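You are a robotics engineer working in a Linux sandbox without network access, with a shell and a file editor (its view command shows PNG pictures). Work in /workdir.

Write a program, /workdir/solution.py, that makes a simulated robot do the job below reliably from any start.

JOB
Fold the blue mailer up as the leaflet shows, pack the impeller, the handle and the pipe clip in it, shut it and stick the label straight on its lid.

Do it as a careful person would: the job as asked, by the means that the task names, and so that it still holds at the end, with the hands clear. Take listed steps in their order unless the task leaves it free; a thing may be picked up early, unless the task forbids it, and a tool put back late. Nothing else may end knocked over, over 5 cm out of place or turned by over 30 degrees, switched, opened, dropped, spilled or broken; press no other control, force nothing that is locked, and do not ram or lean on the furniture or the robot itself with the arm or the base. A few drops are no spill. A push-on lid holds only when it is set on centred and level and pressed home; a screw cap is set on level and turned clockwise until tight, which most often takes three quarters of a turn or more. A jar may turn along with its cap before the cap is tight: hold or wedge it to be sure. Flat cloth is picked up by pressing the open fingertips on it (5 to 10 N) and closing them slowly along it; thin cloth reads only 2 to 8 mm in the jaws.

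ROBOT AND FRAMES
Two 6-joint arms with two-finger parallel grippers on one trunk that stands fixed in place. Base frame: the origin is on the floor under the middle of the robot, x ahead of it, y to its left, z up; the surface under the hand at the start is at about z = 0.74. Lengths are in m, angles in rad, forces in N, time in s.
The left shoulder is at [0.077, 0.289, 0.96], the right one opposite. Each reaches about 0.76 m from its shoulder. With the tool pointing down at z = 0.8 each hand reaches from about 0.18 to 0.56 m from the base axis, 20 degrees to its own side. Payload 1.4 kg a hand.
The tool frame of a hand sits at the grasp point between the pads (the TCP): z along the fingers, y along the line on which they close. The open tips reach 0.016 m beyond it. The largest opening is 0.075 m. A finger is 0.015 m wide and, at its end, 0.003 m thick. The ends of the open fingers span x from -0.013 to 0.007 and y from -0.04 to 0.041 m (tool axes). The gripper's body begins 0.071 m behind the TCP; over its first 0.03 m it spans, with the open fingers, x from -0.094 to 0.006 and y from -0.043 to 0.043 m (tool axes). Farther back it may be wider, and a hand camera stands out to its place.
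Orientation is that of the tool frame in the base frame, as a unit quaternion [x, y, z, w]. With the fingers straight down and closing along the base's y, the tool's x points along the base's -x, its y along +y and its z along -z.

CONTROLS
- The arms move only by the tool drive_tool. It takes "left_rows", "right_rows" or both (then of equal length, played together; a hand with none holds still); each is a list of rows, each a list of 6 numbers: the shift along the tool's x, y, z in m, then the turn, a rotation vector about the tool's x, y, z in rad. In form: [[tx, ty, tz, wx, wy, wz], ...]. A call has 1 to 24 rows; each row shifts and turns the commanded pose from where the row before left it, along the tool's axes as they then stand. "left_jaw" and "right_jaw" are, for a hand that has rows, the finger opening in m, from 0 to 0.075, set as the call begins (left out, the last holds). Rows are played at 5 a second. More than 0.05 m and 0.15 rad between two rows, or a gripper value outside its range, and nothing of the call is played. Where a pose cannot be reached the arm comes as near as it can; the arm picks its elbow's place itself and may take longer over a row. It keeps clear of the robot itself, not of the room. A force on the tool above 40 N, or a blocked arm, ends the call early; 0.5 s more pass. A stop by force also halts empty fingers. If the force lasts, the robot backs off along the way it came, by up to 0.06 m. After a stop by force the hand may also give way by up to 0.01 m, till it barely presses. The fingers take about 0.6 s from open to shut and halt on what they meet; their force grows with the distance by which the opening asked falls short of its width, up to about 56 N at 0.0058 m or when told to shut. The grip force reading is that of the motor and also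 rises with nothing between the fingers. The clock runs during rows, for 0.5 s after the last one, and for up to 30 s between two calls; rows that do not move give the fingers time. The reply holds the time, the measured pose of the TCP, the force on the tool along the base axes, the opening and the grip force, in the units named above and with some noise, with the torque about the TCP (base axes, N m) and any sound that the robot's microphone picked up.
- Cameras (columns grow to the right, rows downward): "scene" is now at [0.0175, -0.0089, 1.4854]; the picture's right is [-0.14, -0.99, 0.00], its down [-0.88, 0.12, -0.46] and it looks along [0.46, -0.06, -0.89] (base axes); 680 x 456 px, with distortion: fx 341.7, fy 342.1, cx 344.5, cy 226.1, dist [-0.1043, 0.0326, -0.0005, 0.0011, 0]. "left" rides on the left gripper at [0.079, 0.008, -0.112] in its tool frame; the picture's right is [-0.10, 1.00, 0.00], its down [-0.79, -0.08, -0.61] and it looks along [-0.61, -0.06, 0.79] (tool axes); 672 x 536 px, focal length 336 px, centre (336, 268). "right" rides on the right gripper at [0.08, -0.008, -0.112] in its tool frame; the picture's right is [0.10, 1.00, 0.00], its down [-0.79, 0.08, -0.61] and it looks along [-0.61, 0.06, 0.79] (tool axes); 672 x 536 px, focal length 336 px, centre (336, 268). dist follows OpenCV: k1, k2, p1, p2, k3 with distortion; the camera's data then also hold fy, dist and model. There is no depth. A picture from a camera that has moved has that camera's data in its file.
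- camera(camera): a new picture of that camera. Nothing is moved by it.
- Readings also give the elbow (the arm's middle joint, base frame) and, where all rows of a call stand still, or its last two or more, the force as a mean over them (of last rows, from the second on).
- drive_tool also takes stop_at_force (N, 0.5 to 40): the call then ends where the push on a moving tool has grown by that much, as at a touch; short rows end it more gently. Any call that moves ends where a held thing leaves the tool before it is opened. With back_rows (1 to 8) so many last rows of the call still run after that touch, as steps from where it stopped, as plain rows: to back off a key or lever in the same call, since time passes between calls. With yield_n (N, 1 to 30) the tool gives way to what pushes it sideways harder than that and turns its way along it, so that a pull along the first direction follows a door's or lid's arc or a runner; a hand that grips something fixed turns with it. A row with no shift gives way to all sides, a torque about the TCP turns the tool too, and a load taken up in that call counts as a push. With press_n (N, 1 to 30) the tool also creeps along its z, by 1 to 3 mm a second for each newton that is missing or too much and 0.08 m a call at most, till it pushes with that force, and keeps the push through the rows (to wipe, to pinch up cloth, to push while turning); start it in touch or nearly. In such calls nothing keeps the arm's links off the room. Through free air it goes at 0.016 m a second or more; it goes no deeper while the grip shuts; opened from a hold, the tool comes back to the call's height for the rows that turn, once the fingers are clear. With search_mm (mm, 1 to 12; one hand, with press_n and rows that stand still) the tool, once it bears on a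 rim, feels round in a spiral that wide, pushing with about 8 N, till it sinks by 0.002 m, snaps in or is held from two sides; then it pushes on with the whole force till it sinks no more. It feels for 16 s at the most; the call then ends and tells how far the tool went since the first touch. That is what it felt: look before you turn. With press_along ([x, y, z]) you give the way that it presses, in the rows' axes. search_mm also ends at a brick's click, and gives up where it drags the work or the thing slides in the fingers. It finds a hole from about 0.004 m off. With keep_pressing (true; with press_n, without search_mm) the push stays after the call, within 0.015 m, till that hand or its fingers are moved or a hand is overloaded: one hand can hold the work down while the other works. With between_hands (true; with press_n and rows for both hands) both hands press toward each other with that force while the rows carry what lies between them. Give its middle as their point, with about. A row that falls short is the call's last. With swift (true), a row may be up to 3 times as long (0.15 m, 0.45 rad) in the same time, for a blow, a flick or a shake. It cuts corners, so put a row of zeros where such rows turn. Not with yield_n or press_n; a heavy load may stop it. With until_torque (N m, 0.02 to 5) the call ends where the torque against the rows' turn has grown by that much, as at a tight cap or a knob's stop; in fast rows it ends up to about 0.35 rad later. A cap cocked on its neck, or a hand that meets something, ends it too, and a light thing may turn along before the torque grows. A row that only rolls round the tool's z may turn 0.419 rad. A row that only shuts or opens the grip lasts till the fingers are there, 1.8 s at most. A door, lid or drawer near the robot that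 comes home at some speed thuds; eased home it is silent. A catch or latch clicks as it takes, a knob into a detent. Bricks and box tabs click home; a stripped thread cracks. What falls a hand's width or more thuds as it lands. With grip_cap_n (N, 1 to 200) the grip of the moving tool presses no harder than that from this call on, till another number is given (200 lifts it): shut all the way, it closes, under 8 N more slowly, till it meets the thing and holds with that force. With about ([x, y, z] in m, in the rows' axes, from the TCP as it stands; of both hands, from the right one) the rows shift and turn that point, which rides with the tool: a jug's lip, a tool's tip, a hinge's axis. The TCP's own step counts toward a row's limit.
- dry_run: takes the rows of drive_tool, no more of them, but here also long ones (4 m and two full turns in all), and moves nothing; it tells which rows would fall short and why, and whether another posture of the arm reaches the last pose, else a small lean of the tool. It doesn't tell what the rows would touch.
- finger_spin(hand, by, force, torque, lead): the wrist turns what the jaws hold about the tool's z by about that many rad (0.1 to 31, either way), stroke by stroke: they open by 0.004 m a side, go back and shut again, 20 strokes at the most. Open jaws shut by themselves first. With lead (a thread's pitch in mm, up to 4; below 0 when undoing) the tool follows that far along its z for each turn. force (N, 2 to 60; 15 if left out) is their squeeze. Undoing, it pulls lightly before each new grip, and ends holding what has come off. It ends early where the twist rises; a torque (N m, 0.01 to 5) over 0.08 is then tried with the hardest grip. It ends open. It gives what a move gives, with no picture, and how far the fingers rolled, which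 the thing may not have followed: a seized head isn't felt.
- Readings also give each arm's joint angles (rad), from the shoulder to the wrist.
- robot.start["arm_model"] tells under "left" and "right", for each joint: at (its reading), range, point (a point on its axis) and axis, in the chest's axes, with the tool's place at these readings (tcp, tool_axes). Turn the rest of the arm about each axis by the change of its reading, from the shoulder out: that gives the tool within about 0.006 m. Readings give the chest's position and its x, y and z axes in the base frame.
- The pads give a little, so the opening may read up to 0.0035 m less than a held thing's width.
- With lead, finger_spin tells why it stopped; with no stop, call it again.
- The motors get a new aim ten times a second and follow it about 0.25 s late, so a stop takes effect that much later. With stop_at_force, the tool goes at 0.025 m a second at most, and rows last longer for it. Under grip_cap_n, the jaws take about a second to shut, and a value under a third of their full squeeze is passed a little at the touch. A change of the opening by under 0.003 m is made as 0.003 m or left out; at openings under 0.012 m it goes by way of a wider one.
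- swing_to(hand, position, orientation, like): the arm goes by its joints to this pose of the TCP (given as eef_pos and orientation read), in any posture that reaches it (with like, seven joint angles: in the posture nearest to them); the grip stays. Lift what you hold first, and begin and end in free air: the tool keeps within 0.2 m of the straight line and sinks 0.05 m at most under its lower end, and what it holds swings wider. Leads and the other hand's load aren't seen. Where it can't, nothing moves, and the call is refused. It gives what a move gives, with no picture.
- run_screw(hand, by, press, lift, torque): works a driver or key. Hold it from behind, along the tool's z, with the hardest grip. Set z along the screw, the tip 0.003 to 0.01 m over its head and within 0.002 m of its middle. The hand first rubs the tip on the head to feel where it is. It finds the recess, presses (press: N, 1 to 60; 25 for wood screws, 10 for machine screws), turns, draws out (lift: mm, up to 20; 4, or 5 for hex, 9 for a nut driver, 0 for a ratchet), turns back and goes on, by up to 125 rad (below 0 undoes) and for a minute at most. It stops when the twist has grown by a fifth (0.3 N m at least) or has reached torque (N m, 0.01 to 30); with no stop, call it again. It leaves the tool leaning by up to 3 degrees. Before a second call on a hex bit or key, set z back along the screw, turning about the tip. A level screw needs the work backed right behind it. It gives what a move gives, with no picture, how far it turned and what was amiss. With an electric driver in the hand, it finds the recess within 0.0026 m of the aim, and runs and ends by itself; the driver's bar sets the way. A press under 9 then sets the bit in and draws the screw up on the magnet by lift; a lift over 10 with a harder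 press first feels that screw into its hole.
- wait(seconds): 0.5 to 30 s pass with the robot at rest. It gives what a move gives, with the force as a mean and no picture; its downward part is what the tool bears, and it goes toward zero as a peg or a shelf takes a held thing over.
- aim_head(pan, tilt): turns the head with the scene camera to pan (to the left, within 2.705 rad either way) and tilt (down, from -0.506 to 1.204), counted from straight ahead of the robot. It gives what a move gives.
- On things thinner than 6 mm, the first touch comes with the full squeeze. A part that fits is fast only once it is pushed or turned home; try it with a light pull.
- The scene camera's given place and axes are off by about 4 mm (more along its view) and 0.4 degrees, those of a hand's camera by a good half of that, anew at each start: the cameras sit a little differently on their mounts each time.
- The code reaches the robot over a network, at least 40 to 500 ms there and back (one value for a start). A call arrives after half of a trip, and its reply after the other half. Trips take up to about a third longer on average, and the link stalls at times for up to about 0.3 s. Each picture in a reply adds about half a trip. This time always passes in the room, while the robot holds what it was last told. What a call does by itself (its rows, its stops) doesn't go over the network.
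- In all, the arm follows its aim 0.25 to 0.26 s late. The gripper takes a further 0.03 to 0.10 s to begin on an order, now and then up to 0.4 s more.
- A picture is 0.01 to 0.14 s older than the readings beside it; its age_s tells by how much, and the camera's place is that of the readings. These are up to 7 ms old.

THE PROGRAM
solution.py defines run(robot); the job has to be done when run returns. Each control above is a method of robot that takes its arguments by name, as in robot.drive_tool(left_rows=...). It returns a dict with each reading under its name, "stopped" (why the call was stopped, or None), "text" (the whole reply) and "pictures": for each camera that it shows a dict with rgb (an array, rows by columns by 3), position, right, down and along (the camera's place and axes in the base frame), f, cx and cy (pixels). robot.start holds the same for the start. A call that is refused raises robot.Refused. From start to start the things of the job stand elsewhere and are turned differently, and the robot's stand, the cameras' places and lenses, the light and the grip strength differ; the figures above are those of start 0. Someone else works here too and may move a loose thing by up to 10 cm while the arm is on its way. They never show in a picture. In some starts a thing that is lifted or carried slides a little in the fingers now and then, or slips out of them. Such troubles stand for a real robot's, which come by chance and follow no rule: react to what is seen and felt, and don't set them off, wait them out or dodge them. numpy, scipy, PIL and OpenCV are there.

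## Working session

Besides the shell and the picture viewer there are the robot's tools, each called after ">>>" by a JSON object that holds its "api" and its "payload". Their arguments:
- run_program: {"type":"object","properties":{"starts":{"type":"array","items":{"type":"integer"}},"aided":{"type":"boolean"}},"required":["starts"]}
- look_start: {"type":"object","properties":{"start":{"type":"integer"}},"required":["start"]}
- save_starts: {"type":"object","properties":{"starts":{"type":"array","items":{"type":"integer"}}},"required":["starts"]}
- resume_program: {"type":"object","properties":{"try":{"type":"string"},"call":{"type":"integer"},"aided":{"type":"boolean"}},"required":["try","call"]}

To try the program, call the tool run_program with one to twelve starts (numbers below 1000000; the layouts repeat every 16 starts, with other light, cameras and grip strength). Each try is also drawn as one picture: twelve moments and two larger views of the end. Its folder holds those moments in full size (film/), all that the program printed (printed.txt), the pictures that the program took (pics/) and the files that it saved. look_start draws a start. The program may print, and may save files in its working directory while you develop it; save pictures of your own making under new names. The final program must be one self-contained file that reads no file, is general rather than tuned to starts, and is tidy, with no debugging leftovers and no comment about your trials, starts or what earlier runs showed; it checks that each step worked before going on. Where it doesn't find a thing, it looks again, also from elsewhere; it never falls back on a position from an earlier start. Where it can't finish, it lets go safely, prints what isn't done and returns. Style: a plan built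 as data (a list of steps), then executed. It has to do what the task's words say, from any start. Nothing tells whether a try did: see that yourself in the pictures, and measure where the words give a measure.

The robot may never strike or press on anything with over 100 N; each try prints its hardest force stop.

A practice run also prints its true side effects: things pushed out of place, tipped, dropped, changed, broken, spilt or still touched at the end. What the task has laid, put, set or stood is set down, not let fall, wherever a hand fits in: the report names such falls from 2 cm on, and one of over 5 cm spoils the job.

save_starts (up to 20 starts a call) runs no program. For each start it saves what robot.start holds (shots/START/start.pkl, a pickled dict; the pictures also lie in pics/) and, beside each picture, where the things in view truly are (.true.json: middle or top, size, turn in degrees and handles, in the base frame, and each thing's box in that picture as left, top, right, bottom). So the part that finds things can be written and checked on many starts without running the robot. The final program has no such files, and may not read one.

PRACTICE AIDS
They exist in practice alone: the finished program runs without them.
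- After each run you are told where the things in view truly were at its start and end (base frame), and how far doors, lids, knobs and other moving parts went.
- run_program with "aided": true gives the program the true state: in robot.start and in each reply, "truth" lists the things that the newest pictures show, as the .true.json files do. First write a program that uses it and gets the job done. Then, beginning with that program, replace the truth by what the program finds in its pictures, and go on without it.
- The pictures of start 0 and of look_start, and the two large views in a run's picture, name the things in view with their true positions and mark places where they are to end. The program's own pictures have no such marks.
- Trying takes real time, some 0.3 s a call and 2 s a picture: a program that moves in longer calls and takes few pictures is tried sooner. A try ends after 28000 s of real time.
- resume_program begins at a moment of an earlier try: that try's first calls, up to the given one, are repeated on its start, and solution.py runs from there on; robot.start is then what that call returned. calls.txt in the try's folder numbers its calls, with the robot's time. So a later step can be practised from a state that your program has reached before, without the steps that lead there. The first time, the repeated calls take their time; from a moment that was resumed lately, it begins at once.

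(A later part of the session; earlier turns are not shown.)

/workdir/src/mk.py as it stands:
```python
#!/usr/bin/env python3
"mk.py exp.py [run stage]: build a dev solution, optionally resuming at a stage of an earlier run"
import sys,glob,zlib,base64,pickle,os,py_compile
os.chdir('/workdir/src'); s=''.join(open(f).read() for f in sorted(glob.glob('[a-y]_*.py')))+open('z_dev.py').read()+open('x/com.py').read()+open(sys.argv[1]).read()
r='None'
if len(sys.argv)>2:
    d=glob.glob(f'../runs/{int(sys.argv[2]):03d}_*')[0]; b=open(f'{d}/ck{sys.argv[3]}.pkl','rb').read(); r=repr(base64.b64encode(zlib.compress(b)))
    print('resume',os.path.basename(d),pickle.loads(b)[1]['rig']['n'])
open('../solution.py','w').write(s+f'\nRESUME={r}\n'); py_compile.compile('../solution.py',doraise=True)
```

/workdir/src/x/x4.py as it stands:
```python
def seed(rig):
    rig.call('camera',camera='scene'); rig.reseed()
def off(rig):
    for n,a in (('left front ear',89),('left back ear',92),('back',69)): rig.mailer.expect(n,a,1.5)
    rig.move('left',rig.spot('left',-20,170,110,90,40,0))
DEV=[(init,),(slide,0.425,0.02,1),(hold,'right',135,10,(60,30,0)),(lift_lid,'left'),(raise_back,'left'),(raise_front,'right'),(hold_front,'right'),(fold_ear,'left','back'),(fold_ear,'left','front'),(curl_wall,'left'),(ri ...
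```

```bash
cd /workdir; cat src/c_model.py src/d_track.py
```

```text
# ---------------------------------------------------------------- the mailer

CARD = 3 * MM


def die_line():
    """Each panel of the flat blank: parent, a point and the axis of its crease, outline.

    Millimetres; x runs from the front wall to the lid, y to the left. The outline begins with the
    crease to the parent."""
    panels = {
        "base": (None, None, None, [(-56.5, -88.4), (56.5, -88.4), (56.5, 88.4), (-56.5, 88.4)]),
        "front": ("base", (-56.5, 0), (0, 1), [(-56.5, -85), (-56.5, 85), (-124, 85), (-124, -85)]),
        "back": ("base", (56.5, 0), (0, -1), [(56.5, 85), (56.5, -85), (124.5, -85), (124.5, 85)]),
        "lid": ("back", (124.5, 0), (0, -1), [(124.5, 77.5), (124.5, -77.5), (234.3, -77.5), (234.3, 77.5)]),
        "tuck": ("lid", (234.3, 0), (0, -1), [(234.3, 72.6), (234.3, -72.6), (276, -72.6), (290, -66.7),
                                              (295.8, -52.6), (295.8, 52.6), (290, 66.7), (276, 72.6)]),
    }
    ear = [(60, 85), (121, 85), (121, 111), (106, 137), (60, 137)]
    sided = {
        "outer": ("base", [(-58, 88.4), (58, 88.4), (58, 156.5), (-58, 156.5)]),
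        "top": ("{} outer", [(-54, 156.5), (54, 156.5), (54, 163.2), (-54, 163.2)]),
        "inner": ("{} top", [(-53.7, 163.2), (53.7, 163.2), (51, 228.5), (-51, 228.5)]),
        "front ear": ("front", [(-x, y) for x, y in ear]),
        "back ear": ("back", ear),
        "wing": ("lid", [(126, 77.5), (226.6, 77.5), (207, 135.7), (172, 135.7), (153, 122), (137, 102)]),
    }
    for side, s in SIGN.items():
        for name, (parent, outline) in sided.items():
            panels[f"{side} {name}"] = (parent.format(side), (0, s * outline[0][1]), (s, 0),
                                        [(x, s * y) for x, y in outline])
    return panels


class Panel:
    def __init__(self, name, parent, point, axis, outline):
        self.name, self.parent = name, parent
        if parent:
            self.point, self.axis = np.r_[point, 0] * MM, np.r_[axis, 0.0]
        self.corners = np.c_[outline, np.zeros(len(outline))] * MM
        sides = np.roll(self.corners, -1, 0) - self.corners
        self.normals = np.cross(sides, (0, 0, 1)) / np.linalg.norm(sides, axis=1)[:, None]
        self.normals *= np.sign((self.corners[0] - self.corners.mean(0)) @ self.normals[0])
        self.reach = (self.normals * self.corners).sum(1)
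        rim = []
        for k, (corner, side) in enumerate(zip(self.corners, sides)):
            n = max(1, int(np.linalg.norm(side) / 0.004))
            rim += [(*(corner + side * (i + 0.5) / n), *self.normals[k]) for i in range(n)]
        self.rim = np.array(rim)


PANELS = {name: Panel(name, *data) for name, data in die_line().items()}
CREASES = list(PANELS)[1:]


def rim_points():
    """Points along all outlines: place, outward normal, panel, whether the card is cut there."""
    rim = np.vstack([p.rim for p in PANELS.values()])
    owner = np.concatenate([np.full(len(p.rim), k) for k, p in enumerate(PANELS.values())])
    beyond = rim[:, :3] + rim[:, 3:] * 0.5 * MM
    cut = ~np.any([(beyond @ p.normals.T < p.reach).all(1) for p in PANELS.values()], 0)
    keep = ~((rim[:, 0] < -0.12) & (np.abs(rim[:, 1]) < 0.013))
    keep &= ~((np.abs(rim[:, 1]) > 0.228) & (np.abs(np.abs(rim[:, 0]) - 0.029) < 0.012))
    return rim[keep, :3], rim[keep, 3:], owner[keep], cut[keep]


def hangs_on(name, crease):
    return name is not None and (name == crease or hangs_on(PANELS[name].parent, crease))


RIM, RIM_OUT, RIM_PANEL, RIM_CUT = rim_points()
RIM_MOVED = np.array([[hangs_on(name, crease) for crease in CREASES] for name in PANELS])[RIM_PANEL]


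def panel_poses(frame, angles):
    poses = {"base": frame @ pose((0, 0, CARD / 2))}
    for name, angle in zip(CREASES, angles):
        panel = PANELS[name]
        poses[name] = poses[panel.parent] @ pivot(panel.point, panel.axis * angle)
    return poses


def first_hit(poses, eye, points):
    """Where the rays from the eye through the points first meet the card (1 is at the point)."""
    nearest = np.full(len(points), np.inf)
    for name, m in poses.items():
        panel, origin, rays = PANELS[name], (eye - m[:3, 3]) @ m[:3, :3], (points - eye) @ m[:3, :3]
        t = (np.copysign(CARD / 2, origin[2]) - origin[2]) / (rays[:, 2] + 1e-12)
        inside = ((origin + t[:, None] * rays) @ panel.normals.T < panel.reach).all(1) & (t > 0)
        nearest = np.where(inside, np.minimum(nearest, t), nearest)
    return nearest


# ---------------------------------------------------------------- seeing

class View:
    """A picture with its lens, its colours evened out, and the camera's pose."""

    def __init__(self, name, picture):
        self.name = name
        self.focus = np.array([picture["f"], picture.get("fy", picture["f"])])
        self.centre = np.array([picture["cx"], picture["cy"]])
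        self.dist = np.array(picture.get("dist", np.zeros(5)))
        axes = np.c_[picture["right"], picture["down"], picture["along"]]
        self.told = pose(picture["position"], Rotation.from_matrix(axes).as_matrix())
        self.pose = self.told
        rgb = cv2.GaussianBlur(np.asarray(picture["rgb"]).astype(np.float32), (0, 0), 0.6)
        spread = (rgb.max(2) - rgb.min(2)) / (rgb.max(2) + 1)
        grey = rgb[(spread < 0.3) & (rgb.mean(2) > 70)]
        white = np.median(grey / grey.mean(1)[:, None], 0) if len(grey) > 2000 else np.ones(3)
        self.rgb = rgb / white.astype(np.float32)
        self.blue = self.rgb[..., 2] - self.rgb[..., 0]
        self.tint = self.blue / (self.rgb[..., 2] + self.rgb[..., 0] + 20)
        self.hidden = np.zeros(self.blue.shape, np.uint8)

    @property
    def eye(self):
        return self.pose[:3, 3]

    def depth(self, points):
        return (points - self.eye) @ self.pose[:3, 2]

    def project(self, points):
        local = (points - self.eye) @ self.pose[:3, :3]
        x, y = (local[:, :2] / np.maximum(local[:, 2:], 0.005)).T
        k1, k2, p1, p2, k3 = self.dist
        r = np.minimum(x * x + y * y, 2.0)
        gain = 1 + k1 * r + k2 * r * r + k3 * r ** 3
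        flat = np.c_[x * gain + 2 * p1 * x * y + p2 * (r + 2 * x * x),
                     y * gain + p1 * (r + 2 * y * y) + 2 * p2 * x * y]
        return flat * self.focus + self.centre

    def hide(self, hulls):
        """Mark what the robot's own parts cover."""
        self.hidden[:] = 0
        for corners in hulls:
            corners = corners[self.depth(corners) > 0.015]
            if len(corners) > 2:
                outline = cv2.convexHull(np.clip(self.project(corners), -9000, 9000).astype(np.int32))
                cv2.fillConvexPoly(self.hidden, outline, 1)
        self.hidden = cv2.dilate(self.hidden, np.ones((7, 7), np.uint8))

    def sample(self, image, pixels, outside=0.0, order=1):
        return map_coordinates(image, [pixels[..., 1], pixels[..., 0]], order=order, cval=outside)

    def covered(self, pixels):
        return self.sample(self.hidden, pixels, 1, 0) > 0

    def blue_ends(self, pixels, normals, radius):
        """How far along each normal the blue ends, the nearest such place within radius, or nan."""
        steps = np.arange(-np.ceil(radius.max()) - 3, np.ceil(radius.max()) + 3.1, 0.5)
        line = pixels[:, None] + normals[:, None] * steps[None, :, None]
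        blue, tint, covered = self.sample(self.blue, line), self.sample(self.tint, line), self.covered(line)
        n = len(steps)

        def at(values, k):
            return values[:, 6 + k:n - 6 + k]

        inside = (at(blue, -3) + at(blue, -5)) / 2
        good = (at(tint, -4) > 0.22) & (at(tint, -6) > 0.22) & ~at(covered, -4) & ~at(covered, 4)
        good &= np.minimum(at(tint, 2), at(tint, 4)) < 0.55 * at(tint, -5)
        good &= np.minimum(at(blue, 2), at(blue, 4)) < 0.5 * inside
        slope = [at(blue, k - 1) - at(blue, k + 1) for k in (-1, 0, 1)]
        good &= (slope[1] >= slope[0]) & (slope[1] > slope[2]) & (slope[1] > 0.17 * inside)
        found = steps[6:-6] + 0.25 * (slope[0] - slope[2]) / np.minimum(slope[0] - 2 * slope[1] + slope[2], -1e-3)
        found = np.where(good & (np.abs(steps[6:-6]) <= radius[:, None]), found, np.inf)
        best = found[np.arange(len(found)), np.abs(found).argmin(1)]
        return np.where(np.isfinite(best), best, np.nan)


PLACE = np.arange(3)
ANGLE = {name: 3 + k for k, name in enumerate(CREASES)}
OFFSET = {hand: 3 + len(CREASES) + 6 * k + np.arange(6) for k, hand in enumerate(HANDS)}
MOUNT = {name: 15 + len(CREASES) + 6 * k + np.arange(6) for k, name in enumerate(HANDS + ("scene",))}
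PLAY = np.array([6, 5, 7, 6, 4, 4]) * 1e-3


class Tracker:
    """A Kalman filter over the mailer's place and creases and the errors of arms and cameras.

    It fits the outlines of the panels to the edges of the blue in a picture."""

    def __init__(self, arms):
        self.arms = arms
        sigma = np.full(MOUNT["scene"][-1] + 1, 0.3 * DEG)
        for hand in HANDS:
            sigma[OFFSET[hand]] = 0.02, 0.025, 0.025, 0.025, 0.035, 0.04
            sigma[MOUNT[hand]] = [0.002] * 3 + [0.25 * DEG] * 3
        sigma[MOUNT["scene"]] = [0.003, 0.003, 0.005] + [0.35 * DEG] * 3
        self.x, self.cov = np.zeros(len(sigma)), np.diag(sigma ** 2)
        self.seen_at = {hand: (arms[hand].q, arms[hand].load) for hand in HANDS}

    @property
    def frame(self):
        return pose((*self.x[:2], TABLE), turn((0, 0, self.x[2])))

    @property
    def poses(self):
        return panel_poses(self.frame, self.x[3:3 + len(CREASES)])

    def posed(self, name, *degrees):
        """The pose that a panel would have with its crease, and those of its forebears, at these angles."""
        angles, crease = self.x[3:3 + len(CREASES)].copy(), name
        for value in degrees:
            angles[CREASES.index(crease)], crease = value * DEG, PANELS[crease].parent
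        return panel_poses(self.frame, angles)[name]

    def angle(self, name):
        return self.x[ANGLE[name]] / DEG

    def doubt(self, name):
        return np.sqrt(self.cov[ANGLE[name], ANGLE[name]]) / DEG

    def loosen(self, index, sigma):
        self.cov[index, index] += np.square(sigma)

    def expect(self, name, degrees, within):
        k = ANGLE[name]
        self.cov[k, :] = self.cov[:, k] = 0
        self.x[k], self.cov[k, k] = degrees * DEG, (within * DEG) ** 2

    def shaken(self, mm, degrees):
        self.loosen(PLACE, (mm * MM, mm * MM, degrees * DEG))

    def place_camera(self, view):
        """Put the view where the camera truly is; returns the axes and points of the arm's joints."""
        mount = self.x[MOUNT[view.name]]
        view.pose = view.told @ pose(mount[:3], turn(mount[3:]))
        for hand, arm in self.arms.items():
            arm.offset = self.x[OFFSET[hand]]
        if view.name in HANDS:
            arm = self.arms[view.name]
            true, points, axes = arm.chain(arm.q + arm.offset)
            view.pose = true @ inverse(arm.chain(arm.q)[0]) @ view.pose
            return axes, points

    def prepare(self, view):
        if view.name in HANDS:
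            arm, (q, load) = self.arms[view.name], self.seen_at[view.name]
            self.loosen(OFFSET[view.name], PLAY * min(1.3, 0.15 + np.linalg.norm(arm.q - q) / 0.5))
            self.loosen(OFFSET[view.name], np.minimum(0.012, 0.25 * np.abs(arm.load - load)))
            self.seen_at[view.name] = arm.q, arm.load
        self.place_camera(view)
        hulls = []
        for hand, arm in self.arms.items():
            parts, camera = arm.hulls()
            hulls += parts[:3] if hand == view.name else parts + [camera]
        view.hide(hulls)

    def outline(self, view, wanted=slice(None)):
        """The rim points that should show as edges: index, place, pixel, normal, pixels per metre."""
        poses = self.poses
        index = np.arange(len(RIM))[wanted]
        m = np.array(list(poses.values()))[RIM_PANEL[index]]
        points = np.einsum("nij,nj->ni", m[:, :3, :3], RIM[index]) + m[:, :3, 3]
        out, face = np.einsum("nij,nj->ni", m[:, :3, :3], RIM_OUT[index]), m[:, :3, 2]
        sight = view.eye - points
        far = np.linalg.norm(sight, axis=1)
        sight /= far[:, None]
        facing = (face * sight).sum(1)
        points = points + face * np.sign(facing)[:, None] * CARD / 2
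        across = np.cross(np.cross(out, face), sight)
        across *= (np.sign((across * out).sum(1)) / (np.linalg.norm(across, axis=1) + 1e-9))[:, None]
        pixels = view.project(points)
        along = view.project(points + np.cross(out, face) * MM) - pixels
        normals = along[:, ::-1] * (1, -1) / (np.linalg.norm(along, axis=1)[:, None] + 1e-9)
        scale = ((view.project(points + across * MM) - pixels) * normals).sum(1) / MM
        normals *= np.sign(scale)[:, None]
        scale = np.abs(scale)
        gap = across * (3 / (scale + 1e-9))[:, None]
        ok = (view.depth(points) > 0.03) & (np.abs(facing) > 0.12) & ~view.covered(pixels)
        ok &= np.abs(first_hit(poses, view.eye, points - gap) - 1) * far < 0.001 + 5 / (scale * np.abs(facing) + 1e-9)
        behind = first_hit(poses, view.eye, points + gap)
        ok &= np.isinf(behind) | (RIM_CUT[index] & ((out * sight).sum(1) * CARD * scale > 1.2) & (behind > 1))
        return index[ok], points[ok], pixels[ok], normals[ok], (across * scale[:, None])[ok]

    def slopes(self, view, index, points, gain):
        """How each edge moves in the picture with each unknown."""
        moment = np.cross(points, gain)

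        def turning(axes, pivots):
            return moment @ axes.T + gain @ np.cross(pivots, axes).T

        poses, jac = self.poses, np.zeros((len(index), len(self.x)))
        jac[:, :2] = gain[:, :2]
        jac[:, 2:3] = turning(np.array([[0, 0, 1.0]]), self.frame[:3, 3])
        axes = np.array([poses[n][:3, :3] @ PANELS[n].axis for n in CREASES])
        pivots = np.array([carry(poses[n], PANELS[n].point) for n in CREASES])
        jac[:, 3:3 + len(CREASES)] = turning(axes, pivots) * RIM_MOVED[index]
        if view.name in HANDS:
            jac[:, OFFSET[view.name]] = -turning(*self.place_camera(view))
        jac[:, MOUNT[view.name]] = -np.c_[gain @ view.pose[:3, :3], turning(view.pose[:3, :3].T, view.eye)]
        return jac

    def fit(self, view, wanted=slice(None), rounds=9):
        """Update from one picture. Returns, for the rim points in view, their index and whether they match."""
        start, prior = self.x.copy(), np.linalg.inv(self.cov)
        information = prior
        for k in range(rounds):
            self.place_camera(view)
            index, points, pixels, normals, gain = self.outline(view, wanted)
            if len(index) < 8:
                return index, np.zeros(len(index), bool)
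            jac, scale = self.slopes(view, index, points, gain), np.linalg.norm(gain, axis=1)
            noise = np.hypot(0.5, scale * np.where(RIM_CUT[index], 0.5, 1.2) * MM)
            spread = np.sqrt(((jac @ self.cov) * jac).sum(1)) * 0.6 ** k
            miss = view.blue_ends(pixels, normals, np.clip(3 * spread, 1.5 + 2 * noise, 45))
            ok = np.isfinite(miss)
            step, loose = np.zeros(len(start)), np.hypot(noise, 0.6 * spread)[ok]
            for _ in range(4):
                weight = 0.25 / noise[ok] ** 2 / (1 + ((miss[ok] - jac[ok] @ step) / loose) ** 2) ** 2
                weight *= (noise[ok] / loose) ** 1
                information = prior + jac[ok].T @ (weight[:, None] * jac[ok])
                step = np.linalg.solve(information, jac[ok].T @ (weight * miss[ok]) + prior @ (start - self.x))
            self.x = self.x + step
        self.cov = np.linalg.inv(information)
        self.place_camera(view)
        return index, np.abs(np.nan_to_num(miss, nan=99)) < 0.7 + 1.5 * noise

    def find(self, view, name, low, high):
        """Search a crease's angle between two bounds; returns how many points of its outline show."""
        moved = RIM_MOVED[:, CREASES.index(name)]
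        before, scores = self.angle(name), {}
        self.fit(view, ~moved, 6)
        for degrees in np.arange(low, high + 1, 1.5):
            self.x[ANGLE[name]] = degrees * DEG
            index, _, pixels, normals, gain = self.outline(view, moved)
            if len(index):
                radius = 1.5 + 2.5 * MM * np.linalg.norm(gain, axis=1)
                near = np.nan_to_num(1 - (view.blue_ends(pixels, normals, radius) / radius) ** 2)
                scores[degrees] = (near - 0.25).sum()
        if not scores or max(scores.values()) < 3:
            self.expect(name, before, (high - low) / 4)
            return 0
        self.expect(name, max(scores, key=scores.get), 3)
        index, match = self.fit(view)
        return int(match[moved[index]].sum())
```

```bash
cd /workdir; cat src/e_rig.py src/f_fold.py
```

```text
# ---------------------------------------------------------------- the robot

class Rig:
    """The robot's controls in terms of true fingertip poses, and what is known of the scene."""

    def __init__(self, robot):
        self.robot = robot
        self.arms = {hand: Arm(hand, robot.start) for hand in HANDS}
        self.mailer = Tracker(self.arms)

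    def call(self, control, **arguments):
        reply = getattr(self.robot, control)(**arguments)
        if "left_joint angles" in reply:
            for arm in self.arms.values():
                arm.read(reply)
        return reply

    def wait(self, seconds):
        self.call("wait", seconds=float(seconds))

    def picture(self, camera):
        view = View(camera, self.call("camera", camera=camera)["pictures"][camera])
        self.mailer.prepare(view)
        return view

    def look(self, camera):
        return self.mailer.fit(self.picture(camera))

    def measure(self, name, likely, low, high, *cameras):
        """A crease's angle in degrees, from the first of the cameras that sees its panel well."""
        self.mailer.expect(name, likely, 10)
        for camera in cameras:
            if self.mailer.find(self.picture(camera), name, low, high) >= 8 and self.mailer.doubt(name) < 2:
                return self.mailer.angle(name)
        return None

    def spot(self, hand, x, y, z, *attitude):
        """A pose in the mailer's frame, with y counted toward the hand's own side."""
        return self.at(x, SIGN[hand] * y, z, aim(hand, *attitude))

    def at(self, x, y, z, axes):
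        """A pose given in the mailer's frame, in millimetres."""
        return self.mailer.frame @ pose(np.array([x, y, z]) * MM, axes)

    def along(self, x, y, z):
        return self.mailer.frame[:3, :3] @ np.array([x, y, z], float)

    def where(self, hand):
        """The fingertips in the mailer's frame, in millimetres."""
        return carry(inverse(self.mailer.frame), self.arms[hand].tip[:3, 3]) / MM

    def play(self, commands, rest, options):
        """Send joint commands to the arms as rows, followed by rest rows that stand still."""
        rows = {hand: [] for hand in commands}
        for k in range(max(map(len, commands.values())) + rest):
            ends = {hand: (self.arms[hand].sent, qs[min(k, len(qs) - 1)]) for hand, qs in commands.items()}
            steps = [self.arms[hand].step(*ends[hand]) for hand in ends]
            n = 1 + int(max(max(np.linalg.norm(s[:3]) / 0.045, np.linalg.norm(s[3:]) / 0.135) for s in steps))
            for hand, (a, b) in ends.items():
                qs = np.linspace(a, b, n + 1)
                rows[hand] += [self.arms[hand].step(*pair).tolist() for pair in zip(qs, qs[1:])]
                self.arms[hand].sent = b
        for k in range(0, len(rows[hand]), 24):
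            reply = self.call("drive_tool", **{hand + "_rows": rows[hand][k:k + 24] for hand in rows}, **options)
            if reply["stopped"] or "out of reach" in reply["text"]:
                for hand in rows:
                    self.arms[hand].resync()
                kind = Slipped if "left the tool" in reply["text"] else Trouble
                raise kind(f"the move was cut short: {reply['stopped'] or 'out of reach'}")

    def move(self, hand, targets, force=(0, 0, 0), step=25, swing=6, jaw=None, settle=0, rest=2, **options):
        """Take the fingertips through the targets, step mm and swing degrees a row.

        force is the push of the fingertips (one, or one for each target); settle is how often a
        remaining miss is corrected."""
        arm = self.arms[hand]
        targets = targets if isinstance(targets, list) else [targets]
        path, forces = [arm.goal], []
        for target, push in zip(targets, np.broadcast_to(force, (len(targets), 3))):
            piece = between(path[-1], target, step * MM, swing * DEG)
            path += piece
            forces += [push] * len(piece)
        if jaw is not None:
            options[hand + "_jaw"] = jaw * MM
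        before = arm.q
        self.play({hand: arm.commands(path[1:], forces)}, rest, options)
        for _ in range(settle):
            if np.linalg.norm((arm.tip - path[-1])[:3, 3]) < 0.9 * MM:
                break
            arm.learn(before)
            before = arm.q
            self.play({hand: arm.commands(path[-1:], forces[-1:])}, 1, {})


# ---------------------------------------------------------------- folding

UP = np.array([0, 0, 1.0])
ELASTIC, KEPT = 13, 0.63
YIELD = {"front": 0.14, "back": 0.14, "lid": 0.13, "tuck": 0.12}


def settles(top):
    """The angle that a crease keeps after it was held at top degrees."""
    return max(0, KEPT * (top - ELASTIC))


def raised(target, mm):
    return pose(UP * mm * MM) @ target


def park(rig, hand):
    rig.move(hand, pose((0.28, SIGN[hand] * 0.36, 0.97), aim(hand)), step=40, swing=8)


def hold(rig, hand, x, y, attitude, jaw=0, force=24, sighted=True):
    """Press the card to the table."""
    def place(z):
        return rig.spot(hand, x, y, z, *attitude)

    rig.move(hand, [place(130), place(45)], jaw=jaw)
    if sighted:
        rig.look(hand)
    rig.move(hand, place(10), settle=1)
    rig.move(hand, place(3), step=3, force=-4 * UP)
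    rig.move(hand, place(3), force=-force * UP)
    rig.mailer.shaken(1.5, 0.5)
    rig.show("hold", hand)


def let_go(rig, hand, rise=100):
    here = rig.arms[hand].goal
    rig.move(hand, here, force=-4 * UP)
    rig.move(hand, raised(here, 12), step=4)
    rig.move(hand, raised(here, rise))
    rig.mailer.shaken(2, 0.7)


class Arc:
    """The way of a fingertip round a crease: x, y on the flat blank, off mm outside the card."""

    def __init__(self, rig, hand, name, x, y, off, attitude):
        self.rig, self.hand, self.name, self.attitude = rig, hand, name, attitude
        self.local = np.array([x, y, -off]) * MM
        panel = PANELS[name]
        self.out = np.cross(UP, panel.axis)
        self.radius = (self.local - panel.point) @ self.out
        self.bias = np.zeros(3)

    def place(self, degrees, beyond=0):
        point = carry(self.rig.mailer.posed(self.name, degrees), self.local + self.out * beyond * MM)
        return pose(point + self.bias, self.rig.mailer.frame[:3, :3] @ aim(self.hand, *self.attitude(degrees)))

    def push(self, degrees, inward=0):
        axes = self.rig.mailer.posed(self.name, degrees)[:3, :3]
        torque = YIELD.get(self.name, 0.045) * np.clip(degrees / ELASTIC, 0, 1)
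        return axes @ (UP * torque / self.radius - self.out * inward)

    def polar(self):
        """How far the fingertip is beyond its place (mm), and the crease's angle that it stands for."""
        tip = carry(inverse(self.rig.mailer.posed(self.name, 0)), self.rig.arms[self.hand].tip[:3, 3] - self.bias)
        tip -= PANELS[self.name].point
        angle = (np.arctan2(tip[2], tip @ self.out) - np.arctan2(self.local[2], self.radius)) / DEG
        return (np.hypot(tip[2], tip @ self.out) - np.hypot(self.local[2], self.radius)) / MM, (angle + 90) % 360 - 90

    def follow(self, start, top, inward=0, stride=22):
        """Push the panel round to top degrees, making up for the arm's give on the way."""
        shift, aimed, now = np.zeros(3), start, start
        for _ in range(int((top - start) / stride) + 7):
            angles = np.linspace(aimed, min(top, now + np.clip(0.6 * (top - now), 5, stride)), 5)[1:]
            aimed = angles[-1]
            self.rig.move(self.hand, [pose(shift) @ self.place(a) for a in angles], step=6,
                          force=[self.push(a, inward) for a in angles])
            miss = (self.place(aimed) - self.rig.arms[self.hand].tip)[:3, 3]
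            if inward:
                radial = self.rig.mailer.posed(self.name, aimed)[:3, :3] @ self.out
                miss -= radial * (miss @ radial)
            shift = np.clip(shift + 0.7 * miss, -0.025, 0.025)
            beyond, now = self.polar()
            self.rig.mailer.expect(self.name, now, 8)
            if VERBOSE: self.rig.call('camera',camera=self.hand); self.rig.show(f"   arc {aimed:.0f} now {now:.0f} b{beyond:.0f}", self.hand)
            if now > top - 1.5 or beyond < -12:
                break
        self.rig.show(f"  arc {aimed:.0f} now {now:.0f} b{beyond:.0f} shift{shift*1e3}", self.hand)
        return now

    def back_to(self, start, end):
        angles = np.linspace(start, end, 2 + int(abs(start - end) / 8))[1:]
        self.rig.mailer.expect(self.name, max(end, settles(start)), 8)
        self.rig.move(self.hand, [self.place(a) for a in angles], step=10)


VERBOSE = 0


def prise(rig, hand, name, x, y, attitude, scoop, push, top=40):
    """Lift a flat flap by pressing on its edge, so that it stays a little off the table.

    It ends with the fingertip before the gap, in the attitude for going under the flap."""
    arc = Arc(rig, hand, name, x, y, 0, lambda degrees: attitude)
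    under = Arc(rig, hand, name, x, y, 0, lambda degrees: scoop)
    for attempt in range(4):
        rig.move(hand, [raised(arc.place(0, 10), 70), raised(arc.place(0, 10), 20)], jaw=0, settle=1)
        rig.look(hand)
        rig.move(hand, raised(arc.place(0, 7), 5), settle=2)
        rig.move(hand, raised(arc.place(0, 7), -1), step=2, force=-2 * UP)
        ramp = np.linspace(0.15, 1, 7)
        rig.move(hand, [raised(arc.place(0, 7 - 9 * k), -1) for k in ramp],
                 force=[arc.push(0, push * k) - 2 * UP for k in ramp])
        arc.bias = (rig.arms[hand].tip - arc.place(0))[:3, 3] + UP * 1.5 * MM
        rig.show("edge", hand)
        reached = arc.follow(0, top, push, 12)
        arc.bias = np.zeros(3)
        rig.wait(2)
        rig.move(hand, [arc.place(reached - 3, 16), raised(under.place(0, 12), 25)], step=7, settle=1)
        rig.mailer.shaken(2, 1)
        kept = rig.measure(name, settles(reached - 4), -2, 45, hand, "scene")
        if kept is not None and kept > 8:
            return
    raise Trouble(f"the {name} flap doesn't come off the table")


def set_crease(rig, arc, start, goal, spare, *cameras):
    """Overbend a crease, a little more each time, until it rests at goal degrees or up to spare less."""
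    top = (goal - 2) / KEPT + ELASTIC
    for _ in range(5):
        reached = arc.follow(start, top)
        rig.wait(6)
        start = settles(reached) - 24
        arc.back_to(reached, start)
        rig.mailer.shaken(2, 1)
        kept = rig.measure(arc.name, settles(reached), start, 110, *cameras)
        if kept is None:
            kept = settles(reached)
        if kept > goal - spare:
            return
        top = min(172, reached + (goal - kept) / KEPT)
        start = min(start, kept - 8)
    raise Trouble(f"the {arc.name} springs back to {kept:.0f} degrees")


def lift_lid(rig, hand):
    """Get a finger behind the back wall, by way of the lid's wing."""
    s, wing = SIGN[hand], hand + " wing"
    prise(rig, hand, wing, 192, s * 135.7, (0, 18, 0), (0, 20, 55), 7)
    let_go(rig, OTHER[hand], 40)
    hold(rig, OTHER[hand], -30, 10, (90, 12, -38))
    rig.look(hand)
    rig.move(hand, rig.spot(hand, 186, 146, 4, 0, 20, 55), settle=2)
    rig.move(hand, [rig.spot(hand, 186, y, z, 0, 20, 56) for y, z in ((115, 6), (95, 7), (82, 7))], step=5,
             force=[rig.along(0, -s * f, 0) for f in (0, 1, 2.5)])
    rig.show("root", hand)
    angles = np.array([10, 20, 32, 45])
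    rig.move(hand, [rig.spot(hand, 56 + 130 * cos(1.1 * a), 80, 5 + 130 * sin(1.1 * a), 0, 20 - a / 5,
                             min(85, 57 + 1.2 * a)) for a in angles], step=5,
             force=[rig.along(-sin(a) * (0.5 + a / 30), -s * 2.5, cos(a) * (0.5 + a / 30)) for a in angles])
    rig.show("up", hand)
    rig.wait(3)
    rig.move(hand, [rig.spot(hand, 165, 86, 60, 0, 15, 84), rig.spot(hand, 165, 90, 36, 0, 15, 75)], step=6)
    rig.mailer.shaken(3, 1.5)
    rig.mailer.expect(wing, 24, 6)
    rig.mailer.expect("lid", 0, 2)
    kept = rig.measure("back", 20, 0, 40, "scene", hand)
    if kept is None or kept < 10:
        raise Trouble("the lid doesn't come off the table")
    rig.look(hand)
    rig.move(hand, rig.spot(hand, 155, 58, 32, 0, 12, 74), step=5)
    rig.move(hand, [rig.spot(hand, 140, 58, 52, 0, 10, 80), rig.spot(hand, 108, 58, 46, 0, 10, 78)], step=6,
             force=[rig.along(-0.5, 0, 1), rig.along(-1.5, 0, 2)])


def raise_back(rig, hand):
    """Push the back wall upright and beyond, holding the blank outside the way of the lid."""
    def attitude(a):
        return np.interp(a, [50, 90], [0, 12]), np.interp(a, [30, 70], [10, 0]), np.interp(a, [45, 100, 150], [77, 68, 45])

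    other, arc = OTHER[hand], Arc(rig, hand, "back", 170, SIGN[hand] * 52, 6, attitude)
    reached = arc.follow(40, 88, stride=30)
    arc.back_to(reached, 30)
    let_go(rig, other, 50)
    hold(rig, other, 10, 145, (0, 10, 25))
    set_crease(rig, arc, 40, 89, 4, "scene", hand)
    rig.move(hand, rig.spot(hand, 120, 180, 120, 0, 10, 65))
    rig.move(hand, rig.spot(hand, 20, 210, 190, 0, 10, 30))
    let_go(rig, other, 110)


def grip_place(hand, y, radius, lean):
    """The fingertips' pose on the flat front wall, for a grip from its free edge."""
    return pose(np.array([-56.5 - radius, SIGN[hand] * y, 0]) * MM, about("y", -90) @ aim(hand, 90, lean))


def swing_front(rig, hand, grip, start, end, press=3):
    """Turn the gripped front wall about its crease, the table bearing the base."""
    angles = np.linspace(start, end, 2 + int(abs(end - start) / 8))[1:]
    rig.move(hand, [rig.mailer.posed("front", a) @ grip for a in angles], force=-press * UP, step=10)
    rig.mailer.expect("front", end, 3)


def raise_front(rig, hand):
    """Rock the blank back by its lid, take the front wall out of the air and fold it on the table."""
    other, back = OTHER[hand], rig.mailer.angle("back")
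    lid = Arc(rig, other, "back", 222, SIGN[other] * 10, -5, lambda a: (35, 45, -20))
    grip = grip_place(hand, 45, 36, 32)
    fork = pose(rig.along(-12, 0, 15) * MM) @ rig.mailer.posed("front", 58) @ grip
    rig.move(other, [raised(lid.place(back + 24), 10), lid.place(back + 7)], settle=1)
    rig.move(hand, [pose(rig.along(-32, -SIGN[other] * 20, 50) * MM) @ fork, pose(rig.along(-32, 0, 12) * MM) @ fork], jaw=56, settle=1)
    rig.look(hand)
    rig.move(other, [lid.place(back - a, -a / 4) for a in (0, 10, 20, 30, 40)], step=7)
    rig.call("camera", camera=hand); rig.show("tipped", other)
    rig.move(hand, fork, step=8, settle=1)
    rig.call("camera", camera=hand); rig.show("fork", hand)
    rig.move(hand, fork, jaw=18)
    rig.move(other, [lid.place(back - a) for a in (30, 15, 0, -12)], step=12)
    rig.move(hand, fork, jaw=0, rest=4)
    rig.call("camera", camera=hand); rig.show("shut", hand)
    rig.move(other, rig.spot(other, 40, 210, 200, 0, 10, 30))
    rig.move(hand, rig.mailer.posed("front", 58) @ grip, force=-3 * UP, step=5)
    rig.call("camera", camera=hand); rig.show("down", hand)
    swing_front(rig, hand, grip, 58, 102)
    rig.wait(5)
    rig.call("camera", camera="scene"); rig.show("over", hand)
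    swing_front(rig, hand, grip, 102, 60, 1)
    rig.move(hand, rig.arms[hand].goal, jaw=30, rest=3)
    rig.mailer.shaken(10, 4)
    rig.mailer.expect("back", back - 10, 6)
    rig.measure("front", 55, 35, 80, "scene", hand)


def hold_front(rig, hand, y=25, lean=35):
    """Take the front wall by its faces and hold it upright on the table."""
    grip, start = grip_place(hand, y, 38, lean), max(58, rig.mailer.angle("front"))

    def place(back):
        return rig.mailer.posed("front", start) @ grip @ pose((0, 0, -back * MM))

    rig.move(hand, place(55), jaw=40, settle=1)
    rig.look(hand)
    rig.move(hand, place(0), step=10, settle=1)
    rig.move(hand, place(0), jaw=0, rest=4)
    swing_front(rig, hand, grip, start, 90, 4)
    rig.mailer.shaken(4, 2)
    rig.mailer.expect("front", 90, 3)
    rig.look(hand)
    rig.look("scene")
    rig.show("held", hand)


def fold_ear(rig, hand, wall):
    """Swing an ear into the box and on, until it rests along the side."""
    def attitude(b):
        if wall == "front":
            return np.interp(b, [0, 30], [75, 90]), 50, np.interp(b, [0, 30, 125, 150], [-12, 0, 0, 8])
        return np.interp(b, [30, 100], [0, -25]), np.interp(b, [30, 100], [7, 0]), np.interp(b, [30, 100], [54, 60])

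    arc = Arc(rig, hand, f"{hand} {wall} ear", -92 if wall == "front" else 74, SIGN[hand] * 125, 6, attitude)
    x, z = (-76, 38) if wall == "front" else (84, 20)
    rig.mailer.expect(arc.name, 0, 4)
    rig.move(hand, [rig.spot(hand, x, 165, z + up, *attitude(0)) for up in (80, 15)], jaw=0, settle=1)
    rig.look(hand)
    rig.move(hand, rig.spot(hand, x, 124, z, *attitude(0)), step=10, settle=1)
    if wall == "back":
        rig.mailer.expect("back", 80, 8)
    set_crease(rig, arc, -10, 87, 7, hand, "scene")
    rig.move(hand, [raised(arc.place(55, 30), 10), raised(arc.place(55, 45), 60)])


def right_back(rig, hand):
    """Tip the back wall forward as far as its ears allow, so that it stays upright."""
    arc = Arc(rig, hand, "back", 150, SIGN[hand] * 60, 6, lambda a: (0, 10, 68))
    start = min(rig.mailer.angle("back"), 72) - 14
    rig.move(hand, [pose(rig.along(0, SIGN[hand] * 110, 20) * MM) @ arc.place(start), arc.place(start)], jaw=0)
    arc.follow(start, 96)
    rig.wait(2)
    arc.back_to(96, 66)
    rig.move(hand, pose(rig.along(0, SIGN[hand] * 120, 0) * MM) @ arc.place(66))
    rig.mailer.expect("back", 85, 5)


def astride(rig, hand, y, z, jaw, side):
    """The pose that has the outer of the two fingertips at y, z beside the box."""
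    place = rig.spot(hand, np.interp(z, [20, 55], [20, -4]), y, z, 0, np.interp(z, [20, 55], [43, 36]), side)
    return place @ pose((0, -SIGN[hand] * jaw / 2 * MM, 0))


def wipe_wall(rig, hand, stations):
    """With the outer finger backing the outer wall, wipe the inner wall down and against it."""
    shift, arm = np.zeros(3), rig.arms[hand]
    for z, jaw, side, inward in stations:
        target = astride(rig, hand, 91, z, jaw, side)
        try:
            rig.move(hand, pose(shift) @ target, step=4, swing=4, force=rig.along(0, -SIGN[hand] * inward, -inward), jaw=jaw)
        except Slipped:
            continue
        miss = (target - arm.tip)[:3, 3]
        shift += 0.6 * (miss - rig.along(0, 1, 0) * (miss @ rig.along(0, 1, 0)))
        rig.call("camera", camera=hand); rig.show(f"stroke {z} {jaw} {shift*1e3}", hand)


def leave_wall(rig, hand):
    rig.move(hand, astride(rig, hand, 104, 36, 50, 5), jaw=50, step=6)
    rig.move(hand, [astride(rig, hand, y, z, 75, side) for y, z, side in ((115, 56, 25), (145, 56, 50), (185, 90, 55))],
             jaw=75, step=12)
    rig.call("camera", camera=hand); rig.show(f"left", hand)


def curl_wall(rig, hand):
    """Raise a side's outer wall and roll its inner wall over the ears."""
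    s, other, inner = SIGN[hand], OTHER[hand], hand + " inner"
    held, frame = rig.arms[other].goal, rig.mailer.frame

    def rolled(degrees):
        return frame @ pivot(np.array([0, -s * 0.137, 0]), (s * degrees * DEG, 0, 0)) @ inverse(frame) @ held

    def finger(total, jaw, lean, side):
        """The pose that has the inner finger on the inner wall, at total degrees from flat."""
        curl = max(0, total - 90) / 2
        point = carry(rig.mailer.posed(inner, curl, curl, min(90, total)), np.array([-4, s * 203, -3]) * MM)
        axes = rig.mailer.frame[:3, :3] @ aim(hand, 0, lean, side)
        return pose(point + axes[:, 1] * s * (jaw / 2 + 2) * MM, axes)

    rig.move(hand, rig.spot(hand, 0, 250, 50, 0, 15, 64), jaw=0, settle=1)
    rig.look(hand)
    rig.move(other, [rolled(6), rolled(12), rolled(18)], force=-2 * UP, swing=3)
    rig.move(hand, rig.spot(hand, 0, 185, 46, 0, 15, 64), step=12)
    rig.move(other, [rolled(12), rolled(6), held], force=-4 * UP, swing=3)
    rig.mailer.shaken(3, 1)
    rig.move(hand, [finger(a, 0, lean, side) for a, lean, side in ((35, 15, 64), (50, 20, 64), (70, 30, 60), (88, 36, 55))],
             step=9, force=rig.along(0, -s * 0.7, 0.5))
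    rig.call("camera", camera=hand); rig.show("up", hand)
    rig.move(hand, finger(100, 60, 36, 52), jaw=60, step=10)
    rig.move(hand, [finger(130, 60, 36, 45), finger(158, 60, 36, 36)], step=6, force=rig.along(0, -s * 1.5, -1))


def lock_wall(rig, hand):
    rig.move(hand, astride(rig, hand, 185, 75, 75, 58), jaw=75, settle=1)
    rig.move(hand, [astride(rig, hand, y, z, 75, side) for y, z, side in ((145, 42, 58), (115, 52, 48), (91, 56, 36))], step=8,
             force=[rig.along(0, -SIGN[hand] * f, 0) for f in (0, 1, 3)])
    rig.call("camera", camera=hand); rig.show(f"astride", hand)
    squeeze_wall(rig, hand)
    stroke(rig, hand, 26, 10, 0, 0, 3)
    for down in (4, 10, 16, 22):
        rig.move(hand, astride(rig, hand, 91, 22, 10, 0), jaw=0, grip_cap_n=7, force=-down * UP, rest=5)
        rig.call("camera", camera=hand); rig.show(f"drag {down}", hand)
    rig.move(hand, rig.arms[hand].tip, grip_cap_n=200, jaw=30)
    leave_wall(rig, hand)
```

```bash
cd /workdir; cat x/x6.py x/x4.py x/com.py src/z_dev.py mk.py; cat mock.py
```

```text
# ---- dev harness
import pickle, traceback, zlib, base64, time
np.set_printoptions(precision=1, suppress=True, linewidth=200)
TN={'front wall':'front','back wall':'back','lid':'lid','tuck flap':'tuck'}
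for _s in HANDS: TN.update({f'{_s} outer wall':f'{_s} outer',f'{_s} wall top':f'{_s} top',f'{_s} inner wall':f'{_s} inner',f'{_s} front ear':f'{_s} front ear',f'{_s} back ear':f'{_s} back ear',f'{_s} lid wing':f'{_s} wing'})
def short(n): return ''.join(w[0] for w in n.split()) if ' ' in n else n
class DevRig(Rig):
    seed=False
    def __init__(s,robot):
        super().__init__(robot); s.truth={}; s.n=0; s.t=0; s.fresh={}; s.note(robot.start)
    def note(s,r):
        s.t=r.get('t',s.t)
        if r.get('truth'): s.fresh={}
        for t in r.get('truth',[]):
            s.truth[t['name']]=t
            if t['name'][12:] in TN and 'now' in t: s.fresh[TN[t['name'][12:]]]=t['now']
        x=[l for l in r['text'].split('\n') if not l.startswith(('left_','right_','chest','head','t:','taken')) and 'joints allow' not in l]
        if x or r['stopped']: print('  !!',s.n,r['stopped'],str(x)[:250])
    def call(s,control,**a):
        r=super().call(control,**a); s.n+=1; s.note(r)
        if control=='camera': s.pic=r['pictures'][a['camera']]
        return r
    def state(rig): return dict(arms={h:rig.arms[h].__dict__ for h in HANDS},mailer={n:v for n,v in rig.mailer.__dict__.items() if n!='arms'},rig={n:v for n,v in rig.__dict__.items() if n not in('robot','pic','arms','mailer')})
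    def reseed(s,pos=False):
        m=s.truth['blue mailer']; k=s.mailer
        d=np.r_[m['centre'][:2],(m['yaw']+90)*DEG]-k.x[:3]
        if pos or np.abs(d[:2]).max()>0.012 or abs(d[2])>3*DEG: k.x[:3]+=d; k.shaken(4,1.5)
        for n,a in s.fresh.items(): k.expect(n,a,1.5)
    def picture(s,c):
        if s.seed: s.reseed()
        v=super().picture(c); s.view=None
        pickle.dump((c,s.pic,s.state(),s.fresh),open(f'look{s.n:03d}.pkl','wb'))
        return v
    def look(s,c):
        t0=s.arms[c].tip if c in HANDS else None; f0=s.mailer.frame
        i,ok=super().look(c)
        if t0 is not None and (ok.sum()<0.75*len(i) or np.linalg.norm(((inverse(s.mailer.frame)@s.arms[c].tip)-(inverse(f0)@t0))[:3,3])>0.005): print(f'  look{s.n} {c} {ok.sum()}/{len(i)} d',((inverse(s.mailer.frame)@s.arms[c].tip)-(inverse(f0)@t0))[:3,3]*1000)
        return i,ok
    def measure(s,name,likely,*a):
        r=super().measure(name,likely,*a); s.show(f"  measure {name} likely {likely:.0f} -> {'None' if r is None else '%.1f+-%.1f'%(r,s.mailer.doubt(name))} true {s.fresh.get(name,'?')} est({s.mailer.x[0]*1e3:.0f},{s.mailer.x[1]*1e3:.0f},{s.mailer.x[2]/DEG:.0f})"); return r
    def show(s,tag,*hs):
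        o=f'{tag} #{s.n} '
        for h in hs: o+=f"{h[0]}:{s.where(h)} F{np.round(s.arms[h].force@s.mailer.frame[:3,:3]).astype(int)} j{s.arms[h].jaw*1000:.0f} "
        m=s.truth.get('blue mailer')
        if m: o+=f"box({m['centre'][0]*1000:.0f},{m['centre'][1]*1000:.0f},{m['yaw']+90:.0f}{',t%d'%m['tilt'] if m['tilt'] else ''}) "+' '.join(f'{short(n)}={a:.0f}' for n,a in sorted(s.fresh.items()) if abs(a)>1.5)
        print(o)
def restore(st,robot=None):
    rig=DevRig.__new__(DevRig); rig.robot=robot
    rig.arms={h:Arm.__new__(Arm) for h in HANDS}; rig.mailer=Tracker.__new__(Tracker)
    for h in HANDS: rig.arms[h].__dict__.update(st['arms'][h])
    rig.mailer.__dict__.update(st['mailer'],arms=rig.arms); rig.__dict__.update(st['rig'])
    rig.mailer.seen_at={h:v if type(v) is tuple else (v,rig.arms[h].load) for h,v in rig.mailer.seen_at.items()}; return rig
def run(robot):
    k0=0
    if RESUME:
        k0,st=pickle.loads(zlib.decompress(base64.b64decode(RESUME))); rig=restore(st,robot)
    else: rig=DevRig(robot)
    if type(robot).__name__=='Mock': robot.attach(rig)
    try:
        for k,(f,*a) in list(enumerate(DEV))[k0:]:
            print('==',k,f.__name__,*a,f'@{rig.n} t={rig.t}')
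            rig.stage=k; pickle.dump((k,rig.state()),open(f'ck{k}.pkl','wb'))
            if f is stop: break
            f(rig,*a)
    except Exception as e: print('EXC',repr(e),[(f.name,f.lineno) for f in traceback.extract_tb(e.__traceback__)][1:])
def stop(rig): passcat: x/x6.py: No such file or directory
cat: x/x4.py: No such file or directory
cat: x/com.py: No such file or directory
cat: mk.py: No such file or directory
cat: mock.py: No such file or directory
```

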